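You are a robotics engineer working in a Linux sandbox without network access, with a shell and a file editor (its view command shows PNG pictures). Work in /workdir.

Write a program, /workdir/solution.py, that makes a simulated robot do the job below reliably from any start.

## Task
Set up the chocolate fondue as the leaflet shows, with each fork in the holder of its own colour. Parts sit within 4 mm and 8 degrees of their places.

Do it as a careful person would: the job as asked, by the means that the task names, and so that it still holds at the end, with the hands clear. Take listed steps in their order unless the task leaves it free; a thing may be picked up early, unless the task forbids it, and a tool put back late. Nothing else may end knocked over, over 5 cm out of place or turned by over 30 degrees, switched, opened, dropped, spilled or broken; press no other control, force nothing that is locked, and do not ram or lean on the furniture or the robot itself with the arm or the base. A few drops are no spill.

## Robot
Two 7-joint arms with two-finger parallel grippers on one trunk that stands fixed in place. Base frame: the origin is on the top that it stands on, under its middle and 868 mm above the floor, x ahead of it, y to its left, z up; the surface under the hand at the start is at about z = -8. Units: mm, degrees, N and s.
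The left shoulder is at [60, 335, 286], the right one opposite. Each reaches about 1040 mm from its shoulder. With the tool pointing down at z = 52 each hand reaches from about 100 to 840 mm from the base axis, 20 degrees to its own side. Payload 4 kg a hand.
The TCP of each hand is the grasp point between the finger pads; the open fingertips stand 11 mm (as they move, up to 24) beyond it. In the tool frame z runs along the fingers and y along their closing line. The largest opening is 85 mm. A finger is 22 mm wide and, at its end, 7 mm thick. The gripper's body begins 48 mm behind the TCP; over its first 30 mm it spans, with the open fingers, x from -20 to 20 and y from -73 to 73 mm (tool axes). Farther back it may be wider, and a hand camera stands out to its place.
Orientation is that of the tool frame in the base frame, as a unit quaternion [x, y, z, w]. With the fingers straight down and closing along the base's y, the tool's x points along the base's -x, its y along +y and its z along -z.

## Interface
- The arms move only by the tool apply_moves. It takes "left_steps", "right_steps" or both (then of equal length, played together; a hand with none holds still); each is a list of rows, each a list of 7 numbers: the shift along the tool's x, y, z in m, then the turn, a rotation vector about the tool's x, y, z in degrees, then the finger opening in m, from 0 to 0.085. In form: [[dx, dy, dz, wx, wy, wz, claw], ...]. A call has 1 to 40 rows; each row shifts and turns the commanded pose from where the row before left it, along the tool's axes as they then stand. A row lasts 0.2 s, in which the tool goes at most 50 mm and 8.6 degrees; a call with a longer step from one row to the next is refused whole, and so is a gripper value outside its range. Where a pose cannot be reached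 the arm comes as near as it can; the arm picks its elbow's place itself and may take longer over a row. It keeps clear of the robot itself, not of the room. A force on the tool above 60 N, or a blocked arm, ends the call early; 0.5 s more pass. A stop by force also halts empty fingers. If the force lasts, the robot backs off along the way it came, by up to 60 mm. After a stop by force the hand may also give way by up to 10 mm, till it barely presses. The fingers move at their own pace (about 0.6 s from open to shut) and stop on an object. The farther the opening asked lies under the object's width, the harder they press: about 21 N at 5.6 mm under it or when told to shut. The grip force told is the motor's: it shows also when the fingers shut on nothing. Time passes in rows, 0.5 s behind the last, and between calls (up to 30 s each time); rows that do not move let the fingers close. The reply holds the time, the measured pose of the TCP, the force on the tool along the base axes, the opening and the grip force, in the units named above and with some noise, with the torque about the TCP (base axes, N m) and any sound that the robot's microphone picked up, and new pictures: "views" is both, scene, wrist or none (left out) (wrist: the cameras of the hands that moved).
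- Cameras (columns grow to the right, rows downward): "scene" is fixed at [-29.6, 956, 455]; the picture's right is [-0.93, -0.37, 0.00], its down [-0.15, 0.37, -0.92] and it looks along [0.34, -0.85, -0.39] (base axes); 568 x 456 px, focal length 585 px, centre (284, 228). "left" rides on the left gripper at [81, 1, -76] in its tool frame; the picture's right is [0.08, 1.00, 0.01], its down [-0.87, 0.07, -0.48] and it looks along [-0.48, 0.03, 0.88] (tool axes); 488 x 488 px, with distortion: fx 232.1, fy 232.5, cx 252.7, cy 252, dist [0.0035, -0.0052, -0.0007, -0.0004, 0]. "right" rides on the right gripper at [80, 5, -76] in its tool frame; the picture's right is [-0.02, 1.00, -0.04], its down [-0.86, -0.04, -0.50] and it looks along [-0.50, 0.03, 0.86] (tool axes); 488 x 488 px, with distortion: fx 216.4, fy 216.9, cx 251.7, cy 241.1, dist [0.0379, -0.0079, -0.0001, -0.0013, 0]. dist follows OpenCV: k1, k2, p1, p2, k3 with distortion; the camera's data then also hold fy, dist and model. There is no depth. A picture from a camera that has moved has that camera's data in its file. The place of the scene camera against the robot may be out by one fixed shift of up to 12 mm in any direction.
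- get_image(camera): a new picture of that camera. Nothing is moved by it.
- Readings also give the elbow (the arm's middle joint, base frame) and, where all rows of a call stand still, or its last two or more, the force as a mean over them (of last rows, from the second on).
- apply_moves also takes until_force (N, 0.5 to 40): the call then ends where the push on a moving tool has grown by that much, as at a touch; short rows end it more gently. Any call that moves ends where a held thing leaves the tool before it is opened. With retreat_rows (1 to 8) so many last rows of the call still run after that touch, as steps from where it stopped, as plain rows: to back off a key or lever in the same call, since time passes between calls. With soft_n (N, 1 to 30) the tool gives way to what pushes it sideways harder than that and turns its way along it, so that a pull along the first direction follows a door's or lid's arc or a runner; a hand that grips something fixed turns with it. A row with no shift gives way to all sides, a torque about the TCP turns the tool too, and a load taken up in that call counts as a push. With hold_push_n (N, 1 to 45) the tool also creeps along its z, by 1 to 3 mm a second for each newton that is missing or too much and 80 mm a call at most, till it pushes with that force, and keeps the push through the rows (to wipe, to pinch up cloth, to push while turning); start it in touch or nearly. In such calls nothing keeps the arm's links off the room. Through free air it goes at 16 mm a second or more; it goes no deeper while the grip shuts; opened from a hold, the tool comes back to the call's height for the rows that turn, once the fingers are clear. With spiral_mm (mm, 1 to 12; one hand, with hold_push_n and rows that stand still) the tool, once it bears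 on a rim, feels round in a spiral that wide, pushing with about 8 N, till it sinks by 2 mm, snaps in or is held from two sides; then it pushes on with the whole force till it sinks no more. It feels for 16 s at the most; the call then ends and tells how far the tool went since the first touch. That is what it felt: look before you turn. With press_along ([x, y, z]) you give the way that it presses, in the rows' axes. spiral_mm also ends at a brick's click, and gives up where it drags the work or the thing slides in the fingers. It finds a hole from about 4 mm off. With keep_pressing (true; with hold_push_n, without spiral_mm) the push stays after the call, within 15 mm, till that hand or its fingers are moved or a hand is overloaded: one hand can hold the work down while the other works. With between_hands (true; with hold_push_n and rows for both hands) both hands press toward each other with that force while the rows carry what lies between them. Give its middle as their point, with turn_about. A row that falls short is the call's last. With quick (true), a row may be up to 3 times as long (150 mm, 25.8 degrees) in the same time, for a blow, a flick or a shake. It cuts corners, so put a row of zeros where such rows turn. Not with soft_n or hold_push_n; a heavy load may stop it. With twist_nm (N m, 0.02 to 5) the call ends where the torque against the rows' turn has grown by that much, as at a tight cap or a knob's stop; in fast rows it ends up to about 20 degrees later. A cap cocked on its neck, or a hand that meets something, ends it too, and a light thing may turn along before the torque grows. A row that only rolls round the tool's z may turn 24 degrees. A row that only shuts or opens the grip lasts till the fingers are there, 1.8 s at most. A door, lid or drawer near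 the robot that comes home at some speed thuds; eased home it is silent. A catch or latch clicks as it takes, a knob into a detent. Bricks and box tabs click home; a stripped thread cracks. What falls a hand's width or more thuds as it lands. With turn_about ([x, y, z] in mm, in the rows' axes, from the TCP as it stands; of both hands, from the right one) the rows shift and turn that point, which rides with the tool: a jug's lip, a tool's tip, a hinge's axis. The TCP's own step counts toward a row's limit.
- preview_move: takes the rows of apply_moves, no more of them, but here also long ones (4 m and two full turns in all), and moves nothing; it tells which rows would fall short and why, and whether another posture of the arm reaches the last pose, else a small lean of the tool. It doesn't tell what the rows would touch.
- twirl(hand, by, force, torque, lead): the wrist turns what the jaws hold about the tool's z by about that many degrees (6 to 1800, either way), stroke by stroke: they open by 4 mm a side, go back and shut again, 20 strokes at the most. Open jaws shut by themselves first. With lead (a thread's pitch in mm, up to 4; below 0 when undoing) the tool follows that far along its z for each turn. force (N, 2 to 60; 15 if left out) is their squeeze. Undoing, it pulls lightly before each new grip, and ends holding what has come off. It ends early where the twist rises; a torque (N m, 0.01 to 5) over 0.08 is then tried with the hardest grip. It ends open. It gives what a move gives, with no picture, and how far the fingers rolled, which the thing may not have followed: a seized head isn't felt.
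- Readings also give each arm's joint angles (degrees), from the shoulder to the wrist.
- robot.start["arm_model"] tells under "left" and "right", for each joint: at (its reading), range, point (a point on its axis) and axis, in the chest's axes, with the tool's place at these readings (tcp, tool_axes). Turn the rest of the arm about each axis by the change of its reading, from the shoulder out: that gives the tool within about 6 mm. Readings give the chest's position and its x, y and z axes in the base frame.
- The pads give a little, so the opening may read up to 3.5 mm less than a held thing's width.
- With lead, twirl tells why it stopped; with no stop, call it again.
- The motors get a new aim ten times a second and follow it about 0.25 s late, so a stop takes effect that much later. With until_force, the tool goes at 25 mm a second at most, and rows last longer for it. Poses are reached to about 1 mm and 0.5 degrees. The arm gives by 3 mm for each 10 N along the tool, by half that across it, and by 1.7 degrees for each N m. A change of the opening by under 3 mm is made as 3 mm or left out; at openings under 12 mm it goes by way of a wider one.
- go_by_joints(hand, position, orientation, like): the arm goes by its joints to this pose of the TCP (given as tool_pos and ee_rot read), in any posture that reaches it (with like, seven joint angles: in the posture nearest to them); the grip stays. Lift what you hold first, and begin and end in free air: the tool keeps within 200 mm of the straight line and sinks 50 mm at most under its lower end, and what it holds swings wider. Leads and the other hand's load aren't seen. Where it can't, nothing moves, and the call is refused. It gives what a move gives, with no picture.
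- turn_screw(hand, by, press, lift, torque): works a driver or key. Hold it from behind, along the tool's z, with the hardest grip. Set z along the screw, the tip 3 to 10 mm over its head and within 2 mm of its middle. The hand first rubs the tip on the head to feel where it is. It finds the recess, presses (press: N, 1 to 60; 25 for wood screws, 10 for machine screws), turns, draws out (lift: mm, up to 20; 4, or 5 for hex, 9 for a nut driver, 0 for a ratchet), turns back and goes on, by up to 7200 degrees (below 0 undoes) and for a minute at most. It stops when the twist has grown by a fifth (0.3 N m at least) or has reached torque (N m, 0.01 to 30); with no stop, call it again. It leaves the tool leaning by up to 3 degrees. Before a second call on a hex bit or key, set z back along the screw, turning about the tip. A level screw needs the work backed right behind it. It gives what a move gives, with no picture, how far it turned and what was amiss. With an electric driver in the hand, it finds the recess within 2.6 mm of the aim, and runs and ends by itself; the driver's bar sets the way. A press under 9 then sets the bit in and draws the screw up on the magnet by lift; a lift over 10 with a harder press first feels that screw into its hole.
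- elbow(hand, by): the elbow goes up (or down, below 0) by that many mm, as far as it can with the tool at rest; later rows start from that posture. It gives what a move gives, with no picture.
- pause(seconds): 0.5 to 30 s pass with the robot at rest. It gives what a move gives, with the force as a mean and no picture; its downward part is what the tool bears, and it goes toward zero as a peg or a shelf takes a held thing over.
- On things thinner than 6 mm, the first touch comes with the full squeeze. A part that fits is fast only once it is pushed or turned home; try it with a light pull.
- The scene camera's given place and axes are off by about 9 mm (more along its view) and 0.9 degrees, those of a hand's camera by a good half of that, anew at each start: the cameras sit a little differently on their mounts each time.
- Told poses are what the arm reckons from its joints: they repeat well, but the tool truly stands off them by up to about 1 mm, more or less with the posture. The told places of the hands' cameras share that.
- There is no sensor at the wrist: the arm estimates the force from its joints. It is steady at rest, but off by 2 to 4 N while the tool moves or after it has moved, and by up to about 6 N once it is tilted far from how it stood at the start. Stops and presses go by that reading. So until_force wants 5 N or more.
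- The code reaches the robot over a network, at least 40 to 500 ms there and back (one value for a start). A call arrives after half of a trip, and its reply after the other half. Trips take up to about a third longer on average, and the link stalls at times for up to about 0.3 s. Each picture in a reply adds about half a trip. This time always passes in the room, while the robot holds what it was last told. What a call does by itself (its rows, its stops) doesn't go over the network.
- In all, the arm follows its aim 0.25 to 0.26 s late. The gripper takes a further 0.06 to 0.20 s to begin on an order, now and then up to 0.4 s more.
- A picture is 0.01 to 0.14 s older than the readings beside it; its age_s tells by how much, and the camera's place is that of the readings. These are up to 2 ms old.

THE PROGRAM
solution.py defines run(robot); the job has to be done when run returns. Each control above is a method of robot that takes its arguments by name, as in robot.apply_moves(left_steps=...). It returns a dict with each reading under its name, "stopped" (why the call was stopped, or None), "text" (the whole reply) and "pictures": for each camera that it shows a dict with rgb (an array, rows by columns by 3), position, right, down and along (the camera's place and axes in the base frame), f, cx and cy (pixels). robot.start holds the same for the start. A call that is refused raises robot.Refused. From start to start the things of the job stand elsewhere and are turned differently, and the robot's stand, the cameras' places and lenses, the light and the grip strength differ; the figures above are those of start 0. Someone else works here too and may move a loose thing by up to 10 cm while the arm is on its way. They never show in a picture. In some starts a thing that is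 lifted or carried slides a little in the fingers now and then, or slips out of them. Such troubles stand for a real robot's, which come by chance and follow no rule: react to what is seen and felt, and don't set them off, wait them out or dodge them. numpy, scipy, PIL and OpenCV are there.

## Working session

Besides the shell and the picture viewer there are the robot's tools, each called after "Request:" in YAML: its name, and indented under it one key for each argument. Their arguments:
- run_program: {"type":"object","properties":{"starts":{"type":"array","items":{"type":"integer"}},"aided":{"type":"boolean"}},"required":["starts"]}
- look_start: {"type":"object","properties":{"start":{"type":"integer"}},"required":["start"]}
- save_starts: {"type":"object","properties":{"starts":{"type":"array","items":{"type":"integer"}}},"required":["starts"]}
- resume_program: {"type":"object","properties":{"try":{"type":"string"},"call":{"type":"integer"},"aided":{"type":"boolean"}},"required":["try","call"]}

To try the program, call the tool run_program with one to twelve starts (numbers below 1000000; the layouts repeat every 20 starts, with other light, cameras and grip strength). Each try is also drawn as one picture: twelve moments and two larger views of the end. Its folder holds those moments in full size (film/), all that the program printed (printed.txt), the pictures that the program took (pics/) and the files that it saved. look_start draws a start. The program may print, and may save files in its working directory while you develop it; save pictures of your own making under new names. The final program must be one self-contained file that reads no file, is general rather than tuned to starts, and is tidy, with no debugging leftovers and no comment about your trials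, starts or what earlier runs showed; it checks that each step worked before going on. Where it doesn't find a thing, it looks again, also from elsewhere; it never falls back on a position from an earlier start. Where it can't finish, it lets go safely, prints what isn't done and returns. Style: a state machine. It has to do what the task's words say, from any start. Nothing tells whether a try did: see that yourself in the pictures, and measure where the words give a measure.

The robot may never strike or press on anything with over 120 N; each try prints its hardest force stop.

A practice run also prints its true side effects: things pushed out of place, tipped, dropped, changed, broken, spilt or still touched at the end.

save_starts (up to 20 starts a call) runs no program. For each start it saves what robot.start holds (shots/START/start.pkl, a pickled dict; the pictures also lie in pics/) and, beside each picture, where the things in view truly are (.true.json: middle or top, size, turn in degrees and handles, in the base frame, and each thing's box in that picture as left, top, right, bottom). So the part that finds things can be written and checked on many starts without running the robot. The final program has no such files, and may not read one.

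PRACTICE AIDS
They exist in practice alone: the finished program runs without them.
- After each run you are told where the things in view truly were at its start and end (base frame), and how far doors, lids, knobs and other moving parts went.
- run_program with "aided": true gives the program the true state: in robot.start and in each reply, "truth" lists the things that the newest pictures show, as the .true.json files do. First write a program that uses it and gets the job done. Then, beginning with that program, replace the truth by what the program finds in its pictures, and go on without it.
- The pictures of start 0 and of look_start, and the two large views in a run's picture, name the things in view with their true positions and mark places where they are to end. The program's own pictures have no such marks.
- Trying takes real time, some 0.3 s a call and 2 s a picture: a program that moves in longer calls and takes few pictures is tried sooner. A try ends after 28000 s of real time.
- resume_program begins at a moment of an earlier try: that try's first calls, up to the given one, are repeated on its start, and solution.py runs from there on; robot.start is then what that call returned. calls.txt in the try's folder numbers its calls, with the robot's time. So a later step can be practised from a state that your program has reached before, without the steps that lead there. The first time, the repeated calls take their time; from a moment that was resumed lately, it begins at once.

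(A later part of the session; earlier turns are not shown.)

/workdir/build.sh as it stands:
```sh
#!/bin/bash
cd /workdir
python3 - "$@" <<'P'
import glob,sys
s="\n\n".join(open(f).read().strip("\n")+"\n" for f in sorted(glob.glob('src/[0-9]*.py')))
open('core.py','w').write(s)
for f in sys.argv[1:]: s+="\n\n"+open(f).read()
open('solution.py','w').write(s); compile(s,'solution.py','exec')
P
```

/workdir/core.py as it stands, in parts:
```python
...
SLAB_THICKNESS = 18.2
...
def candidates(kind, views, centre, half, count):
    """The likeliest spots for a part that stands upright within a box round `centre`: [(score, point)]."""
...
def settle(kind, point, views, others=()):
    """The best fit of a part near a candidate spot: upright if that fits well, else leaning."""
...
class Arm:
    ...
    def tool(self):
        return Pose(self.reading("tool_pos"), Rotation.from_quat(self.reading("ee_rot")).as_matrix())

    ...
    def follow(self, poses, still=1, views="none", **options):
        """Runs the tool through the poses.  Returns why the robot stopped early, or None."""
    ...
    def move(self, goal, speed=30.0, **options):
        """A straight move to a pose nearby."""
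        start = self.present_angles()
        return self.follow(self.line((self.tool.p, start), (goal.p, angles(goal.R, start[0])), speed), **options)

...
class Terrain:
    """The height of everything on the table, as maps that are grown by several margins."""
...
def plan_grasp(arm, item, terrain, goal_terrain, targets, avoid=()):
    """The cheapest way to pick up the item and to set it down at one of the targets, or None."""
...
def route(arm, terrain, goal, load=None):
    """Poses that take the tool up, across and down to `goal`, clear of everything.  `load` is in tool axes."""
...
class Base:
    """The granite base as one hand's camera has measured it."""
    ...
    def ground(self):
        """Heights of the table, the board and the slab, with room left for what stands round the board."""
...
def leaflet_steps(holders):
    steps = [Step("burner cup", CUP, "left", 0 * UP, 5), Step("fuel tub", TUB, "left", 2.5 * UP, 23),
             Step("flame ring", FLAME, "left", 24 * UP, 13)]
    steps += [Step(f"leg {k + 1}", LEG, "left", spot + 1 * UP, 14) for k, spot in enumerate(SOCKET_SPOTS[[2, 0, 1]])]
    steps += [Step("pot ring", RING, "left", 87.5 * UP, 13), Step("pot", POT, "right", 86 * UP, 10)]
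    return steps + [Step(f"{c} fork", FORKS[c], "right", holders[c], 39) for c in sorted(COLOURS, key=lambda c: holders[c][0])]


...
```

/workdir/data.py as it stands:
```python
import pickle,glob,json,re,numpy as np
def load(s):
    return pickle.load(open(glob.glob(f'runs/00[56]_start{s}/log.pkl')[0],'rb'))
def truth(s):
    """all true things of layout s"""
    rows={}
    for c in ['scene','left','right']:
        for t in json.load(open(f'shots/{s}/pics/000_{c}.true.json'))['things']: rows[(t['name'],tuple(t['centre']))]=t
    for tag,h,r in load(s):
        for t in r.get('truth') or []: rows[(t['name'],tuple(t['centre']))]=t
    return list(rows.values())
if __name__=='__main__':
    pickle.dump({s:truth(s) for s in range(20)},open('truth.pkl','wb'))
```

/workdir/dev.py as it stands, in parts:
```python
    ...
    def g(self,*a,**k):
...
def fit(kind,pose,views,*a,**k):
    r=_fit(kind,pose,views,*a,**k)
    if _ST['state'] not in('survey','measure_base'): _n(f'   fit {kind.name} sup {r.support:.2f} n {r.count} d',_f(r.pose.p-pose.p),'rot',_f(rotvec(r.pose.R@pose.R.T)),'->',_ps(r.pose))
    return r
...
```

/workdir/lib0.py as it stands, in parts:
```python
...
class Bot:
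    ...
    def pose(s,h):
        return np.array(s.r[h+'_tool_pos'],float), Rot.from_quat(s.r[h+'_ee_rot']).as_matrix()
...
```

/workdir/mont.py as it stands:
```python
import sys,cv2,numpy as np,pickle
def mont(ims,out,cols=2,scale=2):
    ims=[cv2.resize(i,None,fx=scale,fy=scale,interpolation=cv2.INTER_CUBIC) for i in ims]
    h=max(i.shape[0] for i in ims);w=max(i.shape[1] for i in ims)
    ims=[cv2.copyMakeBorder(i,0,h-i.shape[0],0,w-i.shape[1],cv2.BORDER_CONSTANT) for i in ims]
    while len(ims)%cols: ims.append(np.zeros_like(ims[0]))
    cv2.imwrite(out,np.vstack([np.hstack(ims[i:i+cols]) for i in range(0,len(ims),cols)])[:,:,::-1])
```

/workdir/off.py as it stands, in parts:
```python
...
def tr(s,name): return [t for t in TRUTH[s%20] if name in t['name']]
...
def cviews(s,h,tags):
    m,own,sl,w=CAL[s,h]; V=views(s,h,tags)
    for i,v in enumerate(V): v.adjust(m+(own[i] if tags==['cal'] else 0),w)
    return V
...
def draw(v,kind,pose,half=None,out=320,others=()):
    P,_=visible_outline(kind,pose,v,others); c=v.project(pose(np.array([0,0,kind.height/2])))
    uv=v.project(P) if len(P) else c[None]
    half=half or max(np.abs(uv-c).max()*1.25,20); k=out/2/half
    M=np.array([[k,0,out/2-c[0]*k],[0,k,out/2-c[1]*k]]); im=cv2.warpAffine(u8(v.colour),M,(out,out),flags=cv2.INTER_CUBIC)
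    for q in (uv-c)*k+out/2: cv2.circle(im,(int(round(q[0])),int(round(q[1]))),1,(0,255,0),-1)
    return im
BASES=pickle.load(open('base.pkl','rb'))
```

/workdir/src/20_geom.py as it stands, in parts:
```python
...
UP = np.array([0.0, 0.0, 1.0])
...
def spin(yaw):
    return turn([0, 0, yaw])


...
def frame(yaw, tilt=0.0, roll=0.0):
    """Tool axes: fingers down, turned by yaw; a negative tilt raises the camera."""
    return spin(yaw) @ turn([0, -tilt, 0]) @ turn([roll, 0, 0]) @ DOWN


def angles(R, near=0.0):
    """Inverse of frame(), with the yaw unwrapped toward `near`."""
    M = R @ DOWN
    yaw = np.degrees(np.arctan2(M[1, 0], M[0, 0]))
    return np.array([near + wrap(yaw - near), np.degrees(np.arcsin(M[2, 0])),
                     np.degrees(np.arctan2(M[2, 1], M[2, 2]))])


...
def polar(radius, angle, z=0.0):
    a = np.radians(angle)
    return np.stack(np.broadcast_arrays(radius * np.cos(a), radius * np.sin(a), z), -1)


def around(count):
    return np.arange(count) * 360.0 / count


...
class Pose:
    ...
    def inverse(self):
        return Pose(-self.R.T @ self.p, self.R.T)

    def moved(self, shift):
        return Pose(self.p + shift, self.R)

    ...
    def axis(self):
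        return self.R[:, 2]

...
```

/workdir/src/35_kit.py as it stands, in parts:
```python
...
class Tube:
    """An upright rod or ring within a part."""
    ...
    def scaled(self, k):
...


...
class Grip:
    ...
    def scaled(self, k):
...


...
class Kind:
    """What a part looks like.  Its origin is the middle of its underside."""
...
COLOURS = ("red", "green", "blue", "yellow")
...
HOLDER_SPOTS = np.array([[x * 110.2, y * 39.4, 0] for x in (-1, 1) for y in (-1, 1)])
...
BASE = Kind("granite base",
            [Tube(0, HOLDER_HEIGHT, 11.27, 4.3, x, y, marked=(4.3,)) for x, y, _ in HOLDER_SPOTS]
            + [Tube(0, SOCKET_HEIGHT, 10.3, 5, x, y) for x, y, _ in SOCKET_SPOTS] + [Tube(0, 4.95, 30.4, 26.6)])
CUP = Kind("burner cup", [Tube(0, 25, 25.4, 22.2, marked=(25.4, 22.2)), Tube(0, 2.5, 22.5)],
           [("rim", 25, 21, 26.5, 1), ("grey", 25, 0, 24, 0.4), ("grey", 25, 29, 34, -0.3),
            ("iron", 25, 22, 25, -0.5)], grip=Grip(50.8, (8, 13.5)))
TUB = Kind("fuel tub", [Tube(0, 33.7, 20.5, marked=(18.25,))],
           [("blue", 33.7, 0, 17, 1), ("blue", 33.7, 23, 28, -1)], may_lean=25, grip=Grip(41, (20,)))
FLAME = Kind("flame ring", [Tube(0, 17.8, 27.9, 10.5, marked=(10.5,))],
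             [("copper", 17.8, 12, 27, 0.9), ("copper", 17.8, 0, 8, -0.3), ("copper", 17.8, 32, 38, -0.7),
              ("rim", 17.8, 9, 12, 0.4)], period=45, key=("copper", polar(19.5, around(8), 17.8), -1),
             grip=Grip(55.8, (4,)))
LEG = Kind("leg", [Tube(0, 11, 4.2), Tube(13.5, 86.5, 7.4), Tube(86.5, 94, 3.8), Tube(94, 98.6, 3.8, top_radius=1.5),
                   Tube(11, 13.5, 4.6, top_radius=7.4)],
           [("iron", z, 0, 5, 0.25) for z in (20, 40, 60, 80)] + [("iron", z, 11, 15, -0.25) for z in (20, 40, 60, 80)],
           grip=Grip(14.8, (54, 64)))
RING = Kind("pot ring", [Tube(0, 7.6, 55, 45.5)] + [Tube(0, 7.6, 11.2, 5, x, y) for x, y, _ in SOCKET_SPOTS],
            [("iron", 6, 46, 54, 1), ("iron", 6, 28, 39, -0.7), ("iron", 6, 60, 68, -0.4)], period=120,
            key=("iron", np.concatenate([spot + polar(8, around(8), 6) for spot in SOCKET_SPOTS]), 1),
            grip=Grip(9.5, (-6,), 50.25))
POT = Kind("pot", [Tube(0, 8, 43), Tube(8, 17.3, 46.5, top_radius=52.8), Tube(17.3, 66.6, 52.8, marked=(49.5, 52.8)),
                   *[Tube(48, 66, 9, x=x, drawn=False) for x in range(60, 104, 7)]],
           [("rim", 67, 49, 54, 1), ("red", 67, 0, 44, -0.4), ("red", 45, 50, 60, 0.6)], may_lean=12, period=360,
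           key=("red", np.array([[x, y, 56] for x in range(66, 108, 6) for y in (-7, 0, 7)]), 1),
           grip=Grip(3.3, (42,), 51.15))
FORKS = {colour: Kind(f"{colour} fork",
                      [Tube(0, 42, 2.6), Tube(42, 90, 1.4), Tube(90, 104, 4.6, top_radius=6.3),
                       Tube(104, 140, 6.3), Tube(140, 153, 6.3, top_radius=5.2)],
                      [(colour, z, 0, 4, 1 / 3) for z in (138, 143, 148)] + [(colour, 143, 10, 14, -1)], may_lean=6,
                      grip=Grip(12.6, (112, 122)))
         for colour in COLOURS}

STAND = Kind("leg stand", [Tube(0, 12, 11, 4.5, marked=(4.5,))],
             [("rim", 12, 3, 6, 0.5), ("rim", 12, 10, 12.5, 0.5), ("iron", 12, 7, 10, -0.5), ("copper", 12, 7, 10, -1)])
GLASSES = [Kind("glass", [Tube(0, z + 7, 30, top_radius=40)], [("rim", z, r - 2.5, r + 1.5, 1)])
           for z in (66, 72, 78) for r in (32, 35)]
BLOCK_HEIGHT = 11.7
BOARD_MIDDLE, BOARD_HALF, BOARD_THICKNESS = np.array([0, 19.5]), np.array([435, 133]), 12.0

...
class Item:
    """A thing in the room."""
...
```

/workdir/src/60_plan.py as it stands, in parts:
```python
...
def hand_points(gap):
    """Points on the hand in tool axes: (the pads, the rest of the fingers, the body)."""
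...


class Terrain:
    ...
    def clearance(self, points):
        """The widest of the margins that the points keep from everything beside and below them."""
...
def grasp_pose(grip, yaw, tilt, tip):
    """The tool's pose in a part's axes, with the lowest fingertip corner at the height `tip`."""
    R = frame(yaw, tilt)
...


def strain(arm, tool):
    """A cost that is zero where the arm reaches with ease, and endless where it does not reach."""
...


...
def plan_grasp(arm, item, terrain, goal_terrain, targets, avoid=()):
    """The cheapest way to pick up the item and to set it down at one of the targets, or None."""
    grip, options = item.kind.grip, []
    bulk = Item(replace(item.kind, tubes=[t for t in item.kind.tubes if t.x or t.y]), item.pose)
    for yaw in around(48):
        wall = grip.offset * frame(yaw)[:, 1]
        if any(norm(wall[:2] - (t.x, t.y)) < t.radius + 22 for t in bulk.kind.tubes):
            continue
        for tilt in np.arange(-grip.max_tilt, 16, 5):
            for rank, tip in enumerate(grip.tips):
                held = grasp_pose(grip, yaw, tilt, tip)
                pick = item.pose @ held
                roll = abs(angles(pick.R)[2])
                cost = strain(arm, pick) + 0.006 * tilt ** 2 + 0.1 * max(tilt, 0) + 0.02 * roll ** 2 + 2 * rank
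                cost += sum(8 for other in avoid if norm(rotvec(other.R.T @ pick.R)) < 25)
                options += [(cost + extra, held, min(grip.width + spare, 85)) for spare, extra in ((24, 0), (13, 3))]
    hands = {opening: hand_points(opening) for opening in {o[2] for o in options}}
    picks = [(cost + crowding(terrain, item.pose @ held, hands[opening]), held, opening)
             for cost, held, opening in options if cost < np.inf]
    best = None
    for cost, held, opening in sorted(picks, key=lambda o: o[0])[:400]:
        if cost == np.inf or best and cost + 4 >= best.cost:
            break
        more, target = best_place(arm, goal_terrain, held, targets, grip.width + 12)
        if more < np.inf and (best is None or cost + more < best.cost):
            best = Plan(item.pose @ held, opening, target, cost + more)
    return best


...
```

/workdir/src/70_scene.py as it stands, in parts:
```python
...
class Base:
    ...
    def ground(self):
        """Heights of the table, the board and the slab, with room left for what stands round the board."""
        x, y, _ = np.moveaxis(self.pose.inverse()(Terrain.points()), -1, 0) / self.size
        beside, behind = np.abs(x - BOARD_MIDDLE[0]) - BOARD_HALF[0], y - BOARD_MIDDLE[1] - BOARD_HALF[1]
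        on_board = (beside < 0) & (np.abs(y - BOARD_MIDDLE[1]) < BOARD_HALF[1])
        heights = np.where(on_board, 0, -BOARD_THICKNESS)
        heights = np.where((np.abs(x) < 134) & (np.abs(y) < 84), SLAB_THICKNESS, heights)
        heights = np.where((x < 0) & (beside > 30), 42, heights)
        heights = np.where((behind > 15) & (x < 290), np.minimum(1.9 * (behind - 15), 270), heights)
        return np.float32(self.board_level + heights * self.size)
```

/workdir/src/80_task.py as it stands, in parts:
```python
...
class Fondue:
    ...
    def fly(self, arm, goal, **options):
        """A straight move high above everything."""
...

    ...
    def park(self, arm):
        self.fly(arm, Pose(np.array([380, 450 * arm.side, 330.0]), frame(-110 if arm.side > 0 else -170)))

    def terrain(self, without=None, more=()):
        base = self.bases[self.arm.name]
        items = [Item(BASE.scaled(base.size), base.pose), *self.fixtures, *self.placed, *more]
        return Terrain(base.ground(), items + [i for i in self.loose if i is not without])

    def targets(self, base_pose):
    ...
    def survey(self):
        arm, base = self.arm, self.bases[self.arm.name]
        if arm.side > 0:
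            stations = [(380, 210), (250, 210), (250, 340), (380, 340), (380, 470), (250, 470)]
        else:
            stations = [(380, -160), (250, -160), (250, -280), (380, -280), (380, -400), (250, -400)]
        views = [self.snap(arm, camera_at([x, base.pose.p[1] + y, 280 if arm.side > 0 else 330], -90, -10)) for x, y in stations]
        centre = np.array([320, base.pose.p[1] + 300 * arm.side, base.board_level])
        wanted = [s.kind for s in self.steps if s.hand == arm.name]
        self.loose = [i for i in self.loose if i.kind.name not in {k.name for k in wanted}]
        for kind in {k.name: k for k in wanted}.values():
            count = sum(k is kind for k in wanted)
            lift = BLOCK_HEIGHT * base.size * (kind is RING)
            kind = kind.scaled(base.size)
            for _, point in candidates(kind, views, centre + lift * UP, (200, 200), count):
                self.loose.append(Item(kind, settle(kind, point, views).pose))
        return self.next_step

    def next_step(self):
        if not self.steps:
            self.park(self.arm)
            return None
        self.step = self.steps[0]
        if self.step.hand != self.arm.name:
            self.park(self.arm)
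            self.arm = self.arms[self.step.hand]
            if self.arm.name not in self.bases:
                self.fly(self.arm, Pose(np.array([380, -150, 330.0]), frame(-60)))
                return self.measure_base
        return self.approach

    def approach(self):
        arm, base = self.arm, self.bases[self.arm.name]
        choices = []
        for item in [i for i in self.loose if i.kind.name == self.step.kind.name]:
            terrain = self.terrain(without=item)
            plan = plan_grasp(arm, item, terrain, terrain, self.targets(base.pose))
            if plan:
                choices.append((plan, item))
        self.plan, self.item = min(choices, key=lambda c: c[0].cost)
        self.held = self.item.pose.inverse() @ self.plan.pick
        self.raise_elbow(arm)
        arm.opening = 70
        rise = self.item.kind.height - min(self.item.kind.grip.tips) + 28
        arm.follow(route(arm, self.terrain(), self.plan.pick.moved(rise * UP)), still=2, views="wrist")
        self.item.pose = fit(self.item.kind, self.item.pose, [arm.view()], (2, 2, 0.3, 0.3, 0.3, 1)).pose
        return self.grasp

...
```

View /workdir/v/a.png

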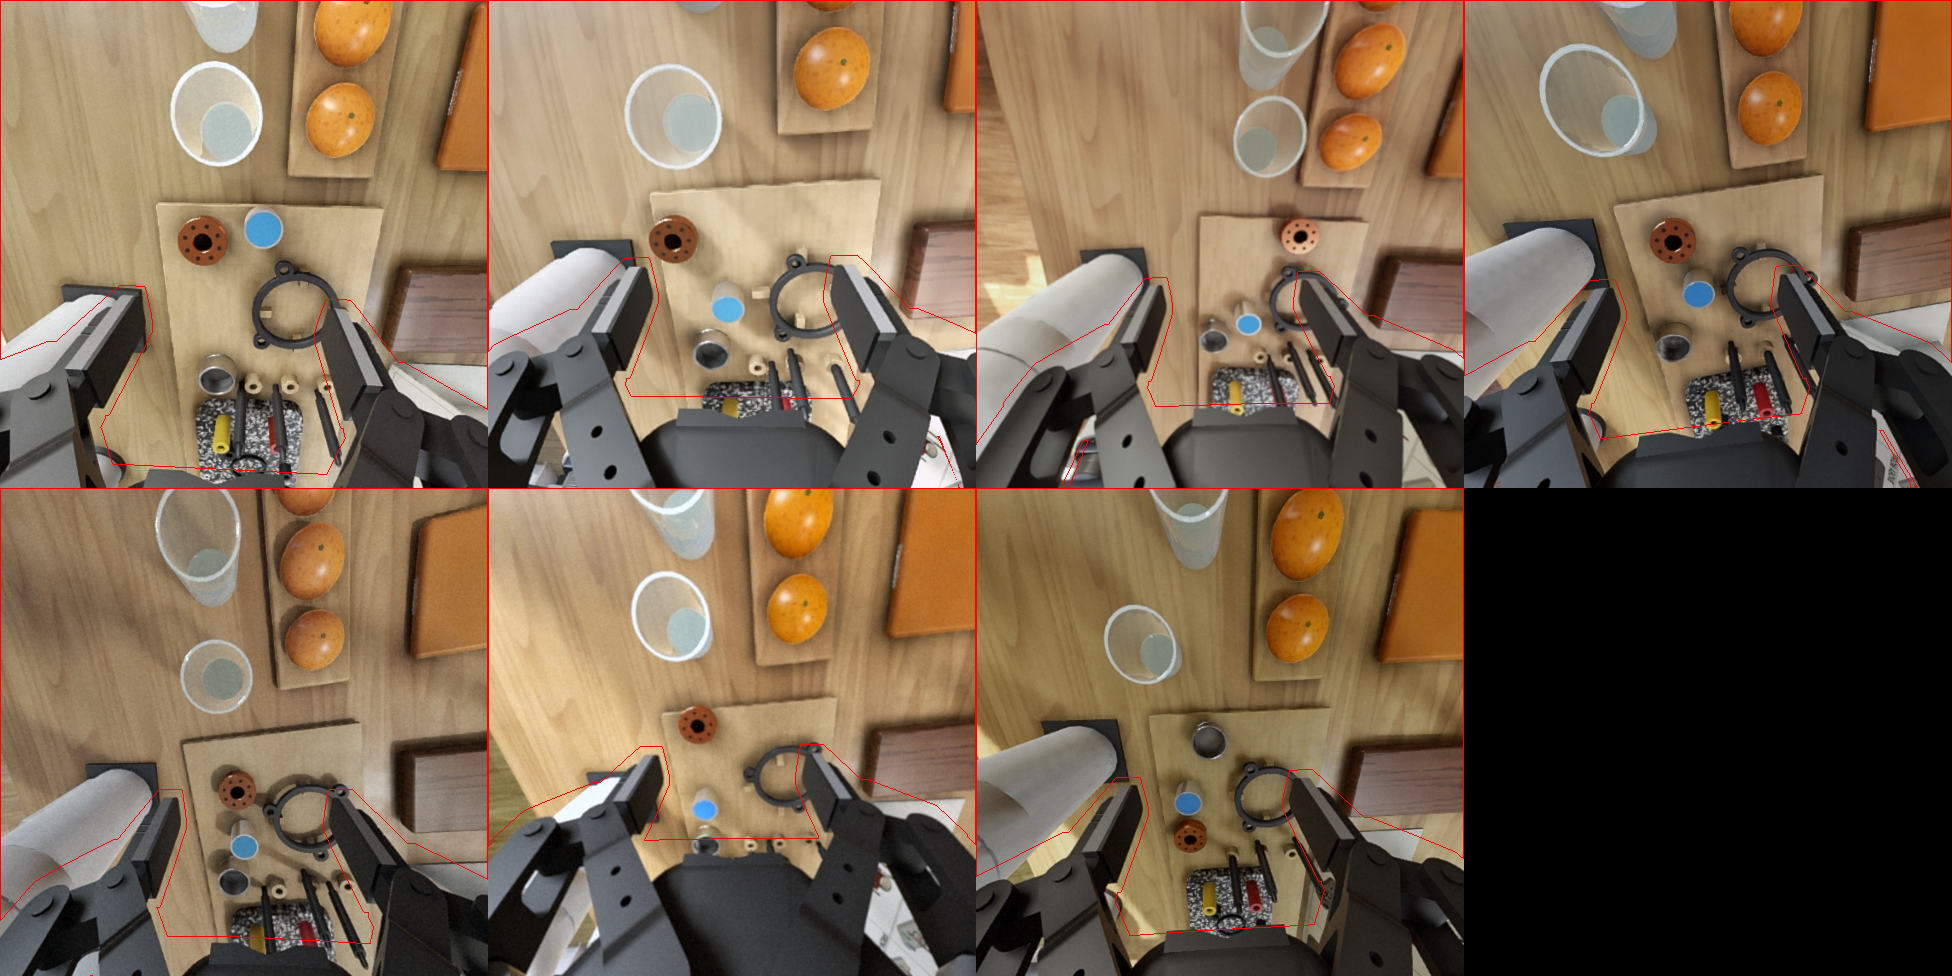

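```bash
cd /workdir
python3 - <<'E'
p='src/35_kit.py'; s=open(p).read()
s=s.replace('BLOCK_HEIGHT = 11.7','''GLASSES = [Kind("glass", [Tube(0, z + 7, 30, top_radius=40)], [("rim", z, r - 2.5, r + 1.5, 1)])
           for z in (66, 72, 78) for r in (32, 35)]
BLOCK_HEIGHT = 11.7''')
open(p,'w').write(s)
p='src/70_scene.py'; s=open(p).read()
s=s.replace("np.where((x < 0) & (beside > 18), 82, heights)","np.where((x < 0) & (beside > 30), 42, heights)")
open(p,'w').write(s)
E
./build.sh; cat > t8.py <<'E'
from off import *
FX={}
for s in range(20):
    b,k=BASES[s,'left']; V=cviews(s,'left',['zone']); zb=b.p[2]-18.2*k
    c=b(np.array([-520,0,-18.2*k])); g=min(tr(s,'juice glass'),key=lambda t:t['centre'][1])
    C=[(*candidates(G,V,c,(160,70),1)[0],G) for G in GLASSES]; sc,p,G=max(C,key=lambda c:c[0])
    FX[s]=[Item(G,Pose(p))]
    K=STAND.scaled(k); S=candidates(K,V,[320,b.p[1]+220,zb],(150,90),5); Fs=[fit(K,Pose(q),V,(2,2,.3,.1,.1,.1)) for _,q in S]
    FX[s]+=[Item(K,f.pose) for f in Fs[:3]]
    print(s,round(sc,2),(p-g['centre'])[:2].round(),round(zb+G.height-g['foot_top_z'][1]),[(round(a,2),round(f.support,2),*(b.inverse()(f.pose.p)[:2]/k).round().tolist()) for (a,q),f in zip(S,Fs)])
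pickle.dump(FX,open('fx.pkl','wb'))
E
python3 t8.py
```

```text
0 0.83 [2. 0.] 8 [(0.78, np.float64(0.54), -171.0, 112.0), (0.77, np.float64(0.5), -171.0, 58.0), (0.76, np.float64(0.45), -171.0, 4.0), (0.43, np.float64(0.49), -294.0, 22.0), (0.14, np.float64(0.35), -238.0, 64.0)]
1 0.76 [ 1. -0.] 9 [(0.82, np.float64(0.5), -171.0, 113.0), (0.34, np.float64(0.49), -296.0, 107.0), (0.24, np.float64(0.39), -296.0, 7.0), (0.24, np.float64(0.46), -286.0, 131.0), (0.18, np.float64(0.37), -245.0, 64.0)]
2 0.83 [1. 1.] 10 [(0.7, np.float64(0.5), -173.0, 114.0), (0.61, np.float64(0.48), -171.0, 4.0), (0.41, np.float64(0.52), -171.0, 59.0), (0.15, np.float64(0.32), -197.0, -68.0), (0.12, np.float64(0.2), -157.0, -49.0)]
3 0.76 [-0. -2.] 4 [(0.68, np.float64(0.52), -173.0, 4.0), (0.28, np.float64(0.54), -171.0, 60.0), (0.28, np.float64(0.3), -297.0, 107.0), (0.23, np.float64(0.35), -253.0, 65.0), (0.22, np.float64(0.39), -275.0, 139.0)]
4 0.84 [-1.  1.] 6 [(0.7, np.float64(0.52), -171.0, 114.0), (0.55, np.float64(0.52), -173.0, 4.0), (0.39, np.float64(0.5), -171.0, 60.0), (0.26, np.float64(0.44), -297.0, 7.0), (0.19, np.float64(0.43), -288.0, 134.0)]
5 0.81 [ 0. -2.] 12 [(0.75, np.float64(0.44), -171.0, 114.0), (0.2, np.float64(0.57), -171.0, 5.0), (0.2, np.float64(0.48), -242.0, 34.0), (0.16, np.float64(0.45), -297.0, 105.0), (0.16, np.float64(0.38), -184.0, 103.0)]
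6 0.79 [-2.  4.] 2 [(0.73, np.float64(0.57), -172.0, 4.0), (0.36, np.float64(0.63), -172.0, 116.0), (0.21, np.float64(0.49), -171.0, 60.0), (0.2, np.float64(0.51), -297.0, 126.0), (0.19, np.float64(0.23), -221.0, -85.0)]
7 0.75 [ 2. -1.] 5 [(0.75, np.float64(0.58), -172.0, 58.0), (0.74, np.float64(0.5), -173.0, 114.0), (0.16, np.float64(0.52), -296.0, 105.0), (0.16, np.float64(0.13), -264.0, -73.0), (0.14, np.float64(0.57), -172.0, 3.0)]
8 0.78 [ 2. -1.] 9 [(0.76, np.float64(0.5), -173.0, 114.0), (0.74, np.float64(0.52), -173.0, 5.0), (0.34, np.float64(0.53), -171.0, 59.0), (0.17, np.float64(0.34), -180.0, -65.0), (0.14, np.float64(0.11), -276.0, -98.0)]
9 0.87 [ 0. -2.] 5 [(0.71, np.float64(0.58), -170.0, 115.0), (0.31, np.float64(0.52), -170.0, 4.0), (0.17, np.float64(0.31), -225.0, -80.0), (0.15, np.float64(0.12), -308.0, -33.0), (0.1, np.float64(0.09), -272.0, 132.0)]
10 0.79 [-0.  1.] 5 [(0.81, np.float64(0.54), -171.0, 59.0), (0.76, np.float64(0.52), -172.0, 113.0), (0.17, np.float64(0.14), -256.0, -35.0), (0.12, np.float64(0.54), -170.0, 4.0), (0.11, np.float64(0.28), -158.0, 140.0)]
11 0.84 [ 1. -2.] 7 [(0.64, np.float64(0.56), -172.0, 115.0), (0.36, np.float64(0.53), -170.0, 5.0), (0.26, np.float64(0.59), -171.0, 58.0), (0.18, np.float64(0.55), -242.0, 33.0), (0.13, np.float64(0.51), -295.0, 126.0)]
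12 0.8 [1. 2.] 8 [(0.83, np.float64(0.59), -171.0, 5.0), (0.8, np.float64(0.48), -172.0, 114.0), (0.36, np.float64(0.63), -171.0, 61.0), (0.17, np.float64(0.14), -269.0, -44.0), (0.14, np.float64(0.57), -237.0, 75.0)]
13 0.85 [-2. -0.] 6 [(0.78, np.float64(0.45), -171.0, 6.0), (0.76, np.float64(0.5), -172.0, 60.0), (0.69, np.float64(0.53), -172.0, 112.0), (0.19, np.float64(0.5), -252.0, 74.0), (0.14, np.float64(0.32), -295.0, 23.0)]
14 0.62 [ 2. -1.] 4 [(0.79, np.float64(0.47), -172.0, 113.0), (0.49, np.float64(0.57), -171.0, 60.0), (0.14, np.float64(0.4), -294.0, 126.0), (0.14, np.float64(0.32), -224.0, -72.0), (0.13, np.float64(0.21), -159.0, 131.0)]
15 0.87 [3. 0.] 9 [(0.79, np.float64(0.52), -174.0, 4.0), (0.71, np.float64(0.42), -173.0, 114.0), (0.65, np.float64(0.45), -172.0, 59.0), (0.36, np.float64(0.52), -297.0, 107.0), (0.25, np.float64(0.35), -296.0, 7.0)]
16 0.77 [-1.  1.] 4 [(0.82, np.float64(0.57), -172.0, 60.0), (0.8, np.float64(0.54), -172.0, 4.0), (0.34, np.float64(0.43), -253.0, 65.0), (0.31, np.float64(0.52), -296.0, 106.0), (0.22, np.float64(0.22), -304.0, -47.0)]
17 0.86 [ 1. -0.] 9 [(0.86, np.float64(0.54), -170.0, 5.0), (0.8, np.float64(0.44), -172.0, 113.0), (0.75, np.float64(0.49), -172.0, 60.0), (0.18, np.float64(0.12), -254.0, -70.0), (0.17, np.float64(0.46), -296.0, 126.0)]
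18 0.86 [-0. -1.] 7 [(0.56, np.float64(0.6), -171.0, 113.0), (0.41, np.float64(0.61), -171.0, 61.0), (0.26, np.float64(0.59), -174.0, 4.0), (0.21, np.float64(0.43), -254.0, 63.0), (0.2, np.float64(0.49), -243.0, 34.0)]
19 0.78 [-1.  2.] 5 [(0.85, np.float64(0.5), -171.0, 60.0), (0.78, np.float64(0.5), -172.0, 5.0), (0.75, np.float64(0.44), -172.0, 113.0), (0.21, np.float64(0.44), -231.0, 82.0), (0.18, np.float64(0.38), -252.0, 65.0)]
```

```bash
cd /workdir && python3 - <<'E'
p='src/35_kit.py'; s=open(p).read()
a=s.index('STAND = Kind'); b=s.index('GLASSES =')
s=s[:a]+s[b:]
s=s.replace('''BOARD_MIDDLE, BOARD_HALF''','''BOARD_FITTINGS = Kind("stands and blocks of the board, from under the base's middle",
                      [Tube(0, 12, 12, x=-171.5, y=y) for y in (4.5, 59.5, 113.5)]
                      + [Tube(0, 39, 12, x=x, y=-31) for x in (203, 262, 321, 380)]
                      + [Tube(0, BLOCK_HEIGHT, 7, x=x - 295, y=y + 65) for r in (40, 50, 60) for x, y, _ in polar(r, around(4))])
BOARD_MIDDLE, BOARD_HALF''')
open(p,'w').write(s)
E
./build.sh; cat > t9.py <<'E'
from off import *
import time,sys
F=pickle.load(open('fits.pkl','rb')); FX=pickle.load(open('fx.pkl','rb'))
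class L: reply=None
names=[(CUP,'cup','left'),(TUB,'fuel','left'),(FLAME,'flame','left'),(LEG,'leg','left'),(RING,'pot ring','left'),(POT,'chocolate pot','right')]+[(FORKS[c],c+' dip','right') for c in COLOURS]
for s in range(20):
    b=Base.__new__(Base); b.pose,b.size=BASES[s,'left']
    loose=[Item(k.scaled(b.size),f.pose) for k,n,h in names for f in F[s,n]]; placed=[]
    hold=dict(red=HOLDER_SPOTS[1],yellow=HOLDER_SPOTS[0],green=HOLDER_SPOTS[2],blue=HOLDER_SPOTS[3]); o=[]
    for st in leaflet_steps(hold):
        it=[i for i in loose if i.kind.name==st.kind.name][0]
        loose=[i for i in loose if i is not it]
        if st.kind in (CUP,TUB,FLAME,RING) or len(sys.argv)>1:
          T=Terrain(b.ground(),[Item(BASE.scaled(b.size),b.pose),FX[s][0],Item(BOARD_FITTINGS.scaled(b.size),b.pose.moved(-18.2*b.size*UP))]+loose+placed); q=[]
          for h in ('left','right'):
            arm=Arm(L,h)
            p=plan_grasp(arm,it,T,T,[(b.pose@Pose(st.spot*b.size,spin(y)),0) for y in np.arange(0,360,st.kind.period or 15)])
            q.append(f'{p.cost:.0f}({angles(p.pick.R)[1]:.0f})' if p else '--')
          o.append(st.name[:4]+' '+'/'.join(q))
        placed.append(Item(it.kind,b.pose@Pose(st.spot*b.size)))
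    print(s,'  '.join(o))
E
time python3 t9.py
```

```text
0 burn --/13(15)  fuel 16(-10)/19(-30)  flam 21(15)/14(-25)  pot  13(-10)/12(-15)
1 burn 32(14)/12(11)  fuel --/--  flam --/11(-10)  pot  12(-10)/13(-14)
2 burn --/12(5)  fuel 17(-10)/23(-40)  flam 16(15)/14(-25)  pot  11(-9)/13(-21)
3 burn 19(15)/10(1)  fuel 18(16)/12(-1)  flam --/11(-10)  pot  17(-5)/11(-10)
4 burn --/10(-4)  fuel 16(14)/12(-4)  flam 16(15)/11(-10)  pot  14(-22)/10(-7)
5 burn 17(-9)/12(-6)  fuel 15(-15)/13(-15)  flam 16(15)/10(-1)  pot  11(-5)/10(-5)
6 burn 18(15)/10(0)  fuel 15(10)/12(-0)  flam 13(-15)/13(-20)  pot  12(-3)/10(-1)
7 burn 23(15)/11(5)  fuel 18(15)/13(-10)  flam 15(15)/14(-25)  pot  11(-9)/12(-15)
8 burn 13(10)/10(-5)  fuel 19(14)/12(-4)  flam --/12(-15)  pot  13(-4)/10(-5)
9 burn 16(16)/10(-5)  fuel 17(15)/12(0)  flam --/10(-5)  pot  12(-5)/10(-4)
10 burn 20(15)/11(-11)  fuel 20(15)/13(0)  flam 23(15)/12(-10)  pot  13(-10)/10(-4)
11 burn 11(-9)/11(-11)  fuel --/--  flam 13(15)/10(-0)  pot  12(-0)/10(-1)
12 burn 22(14)/12(1)  fuel 18(15)/12(-0)  flam 18(15)/11(-10)  pot  13(10)/10(-0)
13 burn 23(16)/10(-4)  fuel --/--  flam 38(15)/10(-0)  pot  13(0)/13(-14)
14 burn 15(14)/11(-4)  fuel 18(15)/12(-5)  flam 13(-15)/11(-5)  pot  11(-4)/10(1)
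15 burn 22(-19)/11(-3)  fuel --/12(-5)  flam --/15(-25)  pot  13(16)/18(15)
16 burn 14(15)/10(-5)  fuel 17(-10)/17(-25)  flam 13(-15)/14(-25)  pot  13(9)/11(4)
17 burn 14(16)/14(-25)  fuel 19(15)/12(-5)  flam 13(10)/17(-30)  pot  12(-9)/11(-16)
18 burn 17(15)/11(-10)  fuel 21(15)/12(-5)  flam 17(-10)/10(-6)  pot  13(-4)/10(-5)
19 burn 26(15)/13(-20)  fuel 29(15)/14(-15)  flam 14(-10)/16(-30)  pot  13(15)/10(0)
real	1m16.917s
user	1m23.590s
sys	0m0.840s
```

```bash
cd /workdir && sed -i 's/(beside > 30), 42/(beside > 39), 42/' src/70_scene.py && sed -i 's/np.arange(-grip.max_tilt, 16, 5)/np.arange(-grip.max_tilt, grip.max_tilt + 1, 5)/; s/0.006 \* tilt \*\* 2 + 0.1 \* max(tilt, 0) + 0.02 \* roll \*\* 2/0.006 * tilt ** 2 + 0.01 * max(tilt, 0) ** 2 + 0.01 * roll ** 2/' src/60_plan.py && ./build.sh; cat > t10.py <<'E'
from off import *
F=pickle.load(open('fits.pkl','rb')); FX=pickle.load(open('fx.pkl','rb'))
class L: reply=None
names=[(CUP,'cup','left'),(TUB,'fuel','left'),(FLAME,'flame','left'),(LEG,'leg','left'),(RING,'pot ring','left')]
ims=[]
for s in (1,11,13):
    b=Base.__new__(Base); b.pose,b.size=BASES[s,'left']
    loose=[Item(k.scaled(b.size),f.pose) for k,n,h in names for f in F[s,n]]; it=loose[1]
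    print(s,it.pose.p.round(),it.pose.axis.round(2),(b.pose.inverse()(it.pose.p)/b.size).round(),FX[s][0].pose.p.round(),loose[2].pose.p.round())
    T=Terrain(b.ground(),[Item(BASE.scaled(b.size),b.pose),FX[s][0]]+loose[2:])
    for h in('left','right'):
        arm=Arm(L,h); o=[]
        for yaw in around(48):
            for tilt in range(-40,41,5):
                pk=it.pose@grasp_pose(it.kind.grip,yaw,tilt,20); st=strain(arm,pk)
                if st<np.inf: o.append(([T.clearance(pk(q)) for q in hand_points(54)],round(st,1),tilt,angles(pk.R).round().tolist()))
        print(h,len(o),*sorted(o,key=lambda c:-min(c[0])+0.01*abs(c[2]))[:3],sep='\n  ')
        p=plan_grasp(arm,it,T,T,[(b.pose@Pose(2.5*UP,spin(y)),0) for y in np.arange(0,360,15)]); print('  plan',p and (round(p.cost),angles(p.pick.R).round(),angles((it.pose.inverse()@p.pick).R).round()))
    V=cviews(s,'left',['zone']); ims+=[draw(V[i],it.kind,it.pose,half=150,out=450) for i in (2,5)]
mont(ims,'v/a.png',4,1)
E
python3 t10.py
```

```text
1 [203. 491.  -1.] [-0.03  0.42  0.91] [-442.  -29.  -21.] [178. 574.   2.] [191. 374.   2.]
left
  640
  ([1.5, 6, 9], np.float64(7.5), 20, [98.0, -5.0, 2.0])
  ([1.5, 6, 9], np.float64(7.5), -20, [-82.0, 5.0, -2.0])
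  ([0.0, 0.0, 0.0], 0.0, 0, [1.0, 2.0, -25.0])
  plan (34, array([-82.,   5.,  -2.]), array([-83., -20.,  -0.]))
right
  0
  plan None
11 [266. 391.   5.] [0.06 0.45 0.89] [-439.  -79.  -20.] [320. 477.   7.] [292. 303.   7.]
left
  599
  ([1.5, 6, 6], np.float64(4.4), 15, [82.0, -12.0, -0.0])
  ([1.5, 6, 6], np.float64(4.4), -15, [-98.0, 12.0, 0.0])
  ([0.0, 0.0, 0.0], 0.0, 0, [-1.0, -3.0, -27.0])
  plan (48, array([-98.,  12.,   0.]), array([-98., -15.,  -0.]))
right
  7
  ([3, 9, 24], np.float64(2.5), -40, [-98.0, -13.0, 0.0])
  ([1.5, 9, 24], np.float64(5.0), 40, [88.0, 13.0, 3.0])
  ([1.5, 9, 24], np.float64(4.5), -40, [-92.0, -13.0, -3.0])
  plan (27, array([-98., -13.,   0.]), array([-98., -40.,  -0.]))
13 [227. 505.   4.] [-0.02  0.41  0.91] [-442.  -60.  -22.] [251. 585.   7.] [211. 267.   7.]
left
  666
  ([0.0, 0.0, 0.0], 0.0, 0, [0.0, 1.0, -24.0])
  ([0.0, 0.0, 0.0], 0.0, 0, [7.0, -2.0, -24.0])
  ([0.0, 0.0, 0.0], 0.0, 0, [14.0, -5.0, -24.0])
  plan None
right
  0
  plan None
```

View /workdir/v/a.png

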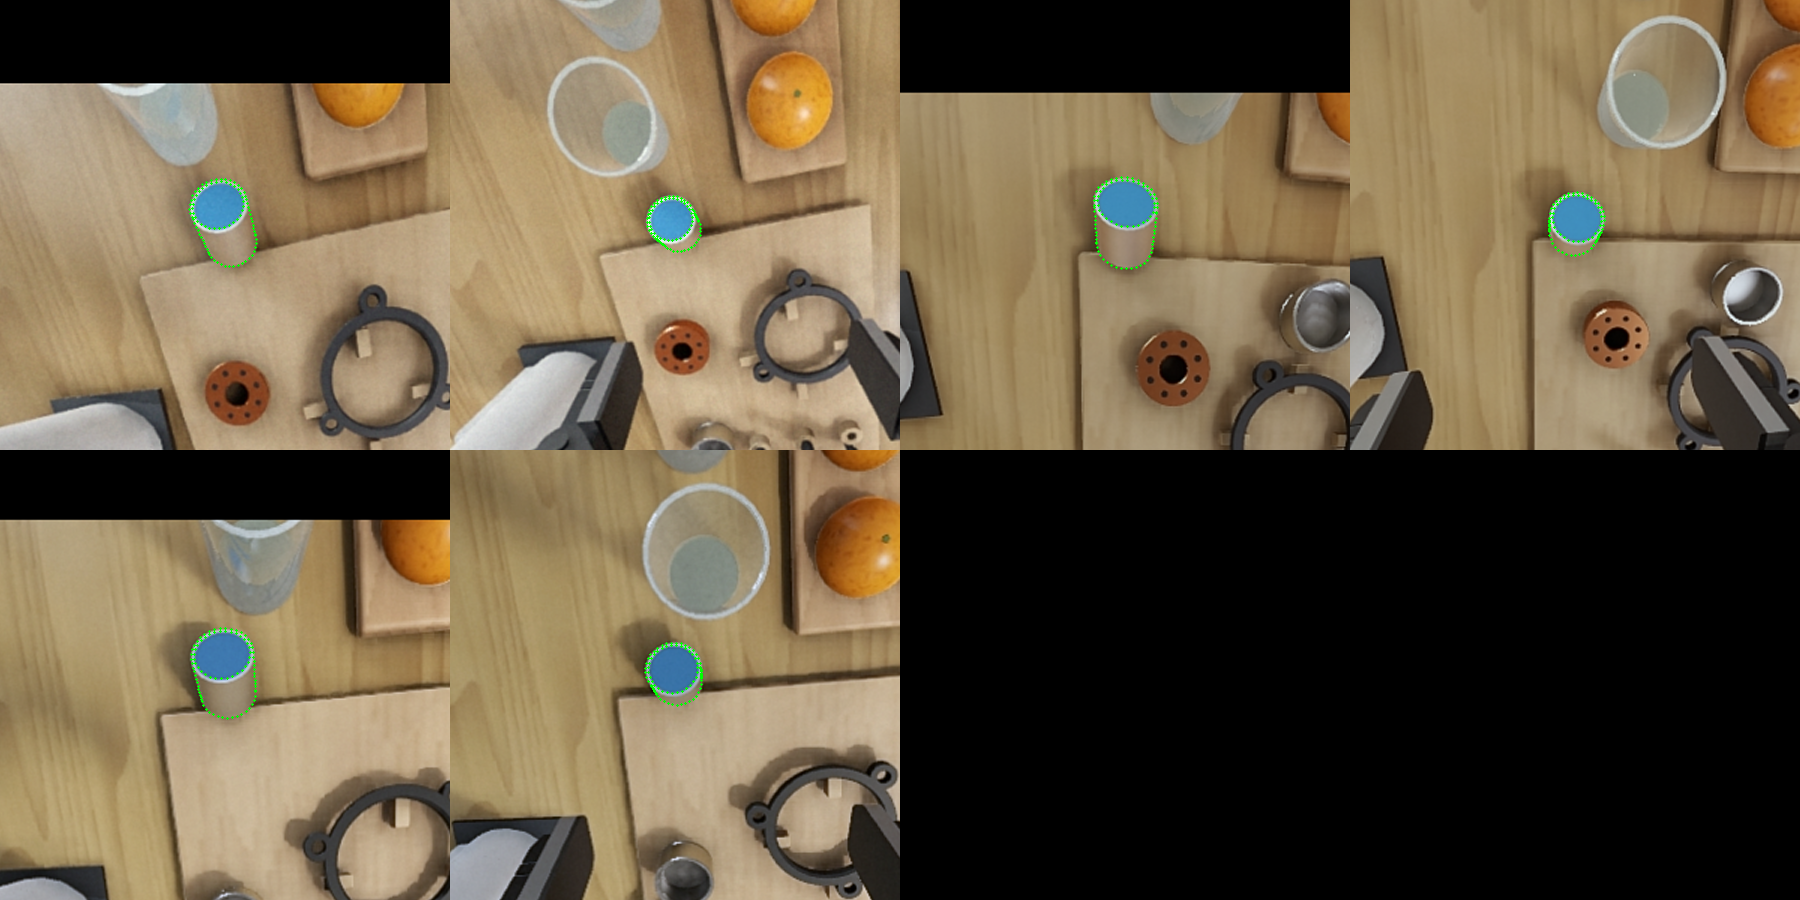

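```bash
cd /workdir && python3 - <<'E'
p='src/70_scene.py'; s=open(p).read()
s=s.replace("        heights = np.where((x < 0) & (beside > 39), 42, heights)\n","        heights = np.where((x < 0) & (beside > 39) & (y > 0), 42, heights)\n        heights = np.where((x < 0) & (beside > 110), 85, heights)\n")
open(p,'w').write(s)
p='src/80_task.py'; s=open(p).read()
s=s.replace('''        self.fly(arm, Pose(np.array([380, 450 * arm.side, 330.0]), frame(-110 if arm.side > 0 else -170)))
''','''        self.fly(arm, Pose(np.array([330, 620 * arm.side, 370.0]), frame(-110 if arm.side > 0 else -170)))

    def take_over(self, arm):
        if arm is not self.arm:
            self.arm.follow(route(self.arm, self.terrain(), self.arm.tool.moved((330 - self.arm.tool.p[2]) * UP))) if self.bases else 0
            self.park(self.arm)
            self.arm = arm
            self.fly(arm, Pose(np.array([380, 200 * arm.side, 340.0]), frame(-130 if arm.side > 0 else -100)))
''')
s=s.replace('''        base = self.bases[self.arm.name]
        items = [Item(BASE.scaled(base.size), base.pose), *self.fixtures, *self.placed, *more]
''','''        base = self.bases["left"]
        items = [Item(BASE.scaled(base.size), base.pose), *self.fixtures, *self.placed, *more,
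                 Item(BOARD_FITTINGS.scaled(base.size), base.pose.moved(-SLAB_THICKNESS * base.size * UP))]
''')
s=s.replace('''                self.loose.append(Item(kind, settle(kind, point, views).pose))
        return self.next_step
''','''                self.loose.append(Item(kind, settle(kind, point, views).pose))
        if arm.side > 0:
            beyond = base.pose(np.array([-520, 0, -SLAB_THICKNESS * base.size]))
            (_, point), kind = max(((candidates(k, views, beyond, (160, 70), 1)[0], k) for k in GLASSES), key=lambda c: c[0][0])
            self.fixtures = [Item(kind, Pose(point))]
            self.take_over(self.arms["right"])
            return self.measure_base
        return self.next_step
''')
a=s.index("        if self.step.hand != self.arm.name:"); b=s.index("        self.held = self.item.pose.inverse()")
s=s[:a]+'''        return self.approach

    def approach(self):
        choices = []
        for item in [i for i in self.loose if i.kind.name == self.step.kind.name]:
            terrain = self.terrain(without=item)
            for arm in self.arms.values():
                plan = plan_grasp(arm, item, terrain, terrain, self.targets(self.bases[arm.name].pose))
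                if plan:
                    choices.append((plan.cost + 3 * (arm is not self.arm), plan, item, arm))
        _, self.plan, self.item, arm = min(choices, key=lambda c: c[0])
        self.take_over(arm)
'''+s[b:]
s=s.replace('''            self.park(self.arm)
            return None''','''            self.arm.move(self.arm.tool.moved(60 * UP))
            self.park(self.arm)
            return None''')
open(p,'w').write(s)
E
./build.sh dev.py; python3 t10.py | grep plan
```

```text
  plan (34, array([-82.,   5.,  -2.]), array([-83., -20.,  -0.]))
  plan None
  plan (26, array([-80., -14., -10.]), array([-75., -40.,   0.]))
  plan (23, array([-104.,  -13.,    4.]), array([-105.,  -40.,   -0.]))
  plan (30, array([-118.,    1.,   12.]), array([-120.,  -20.,    0.]))
  plan None
```

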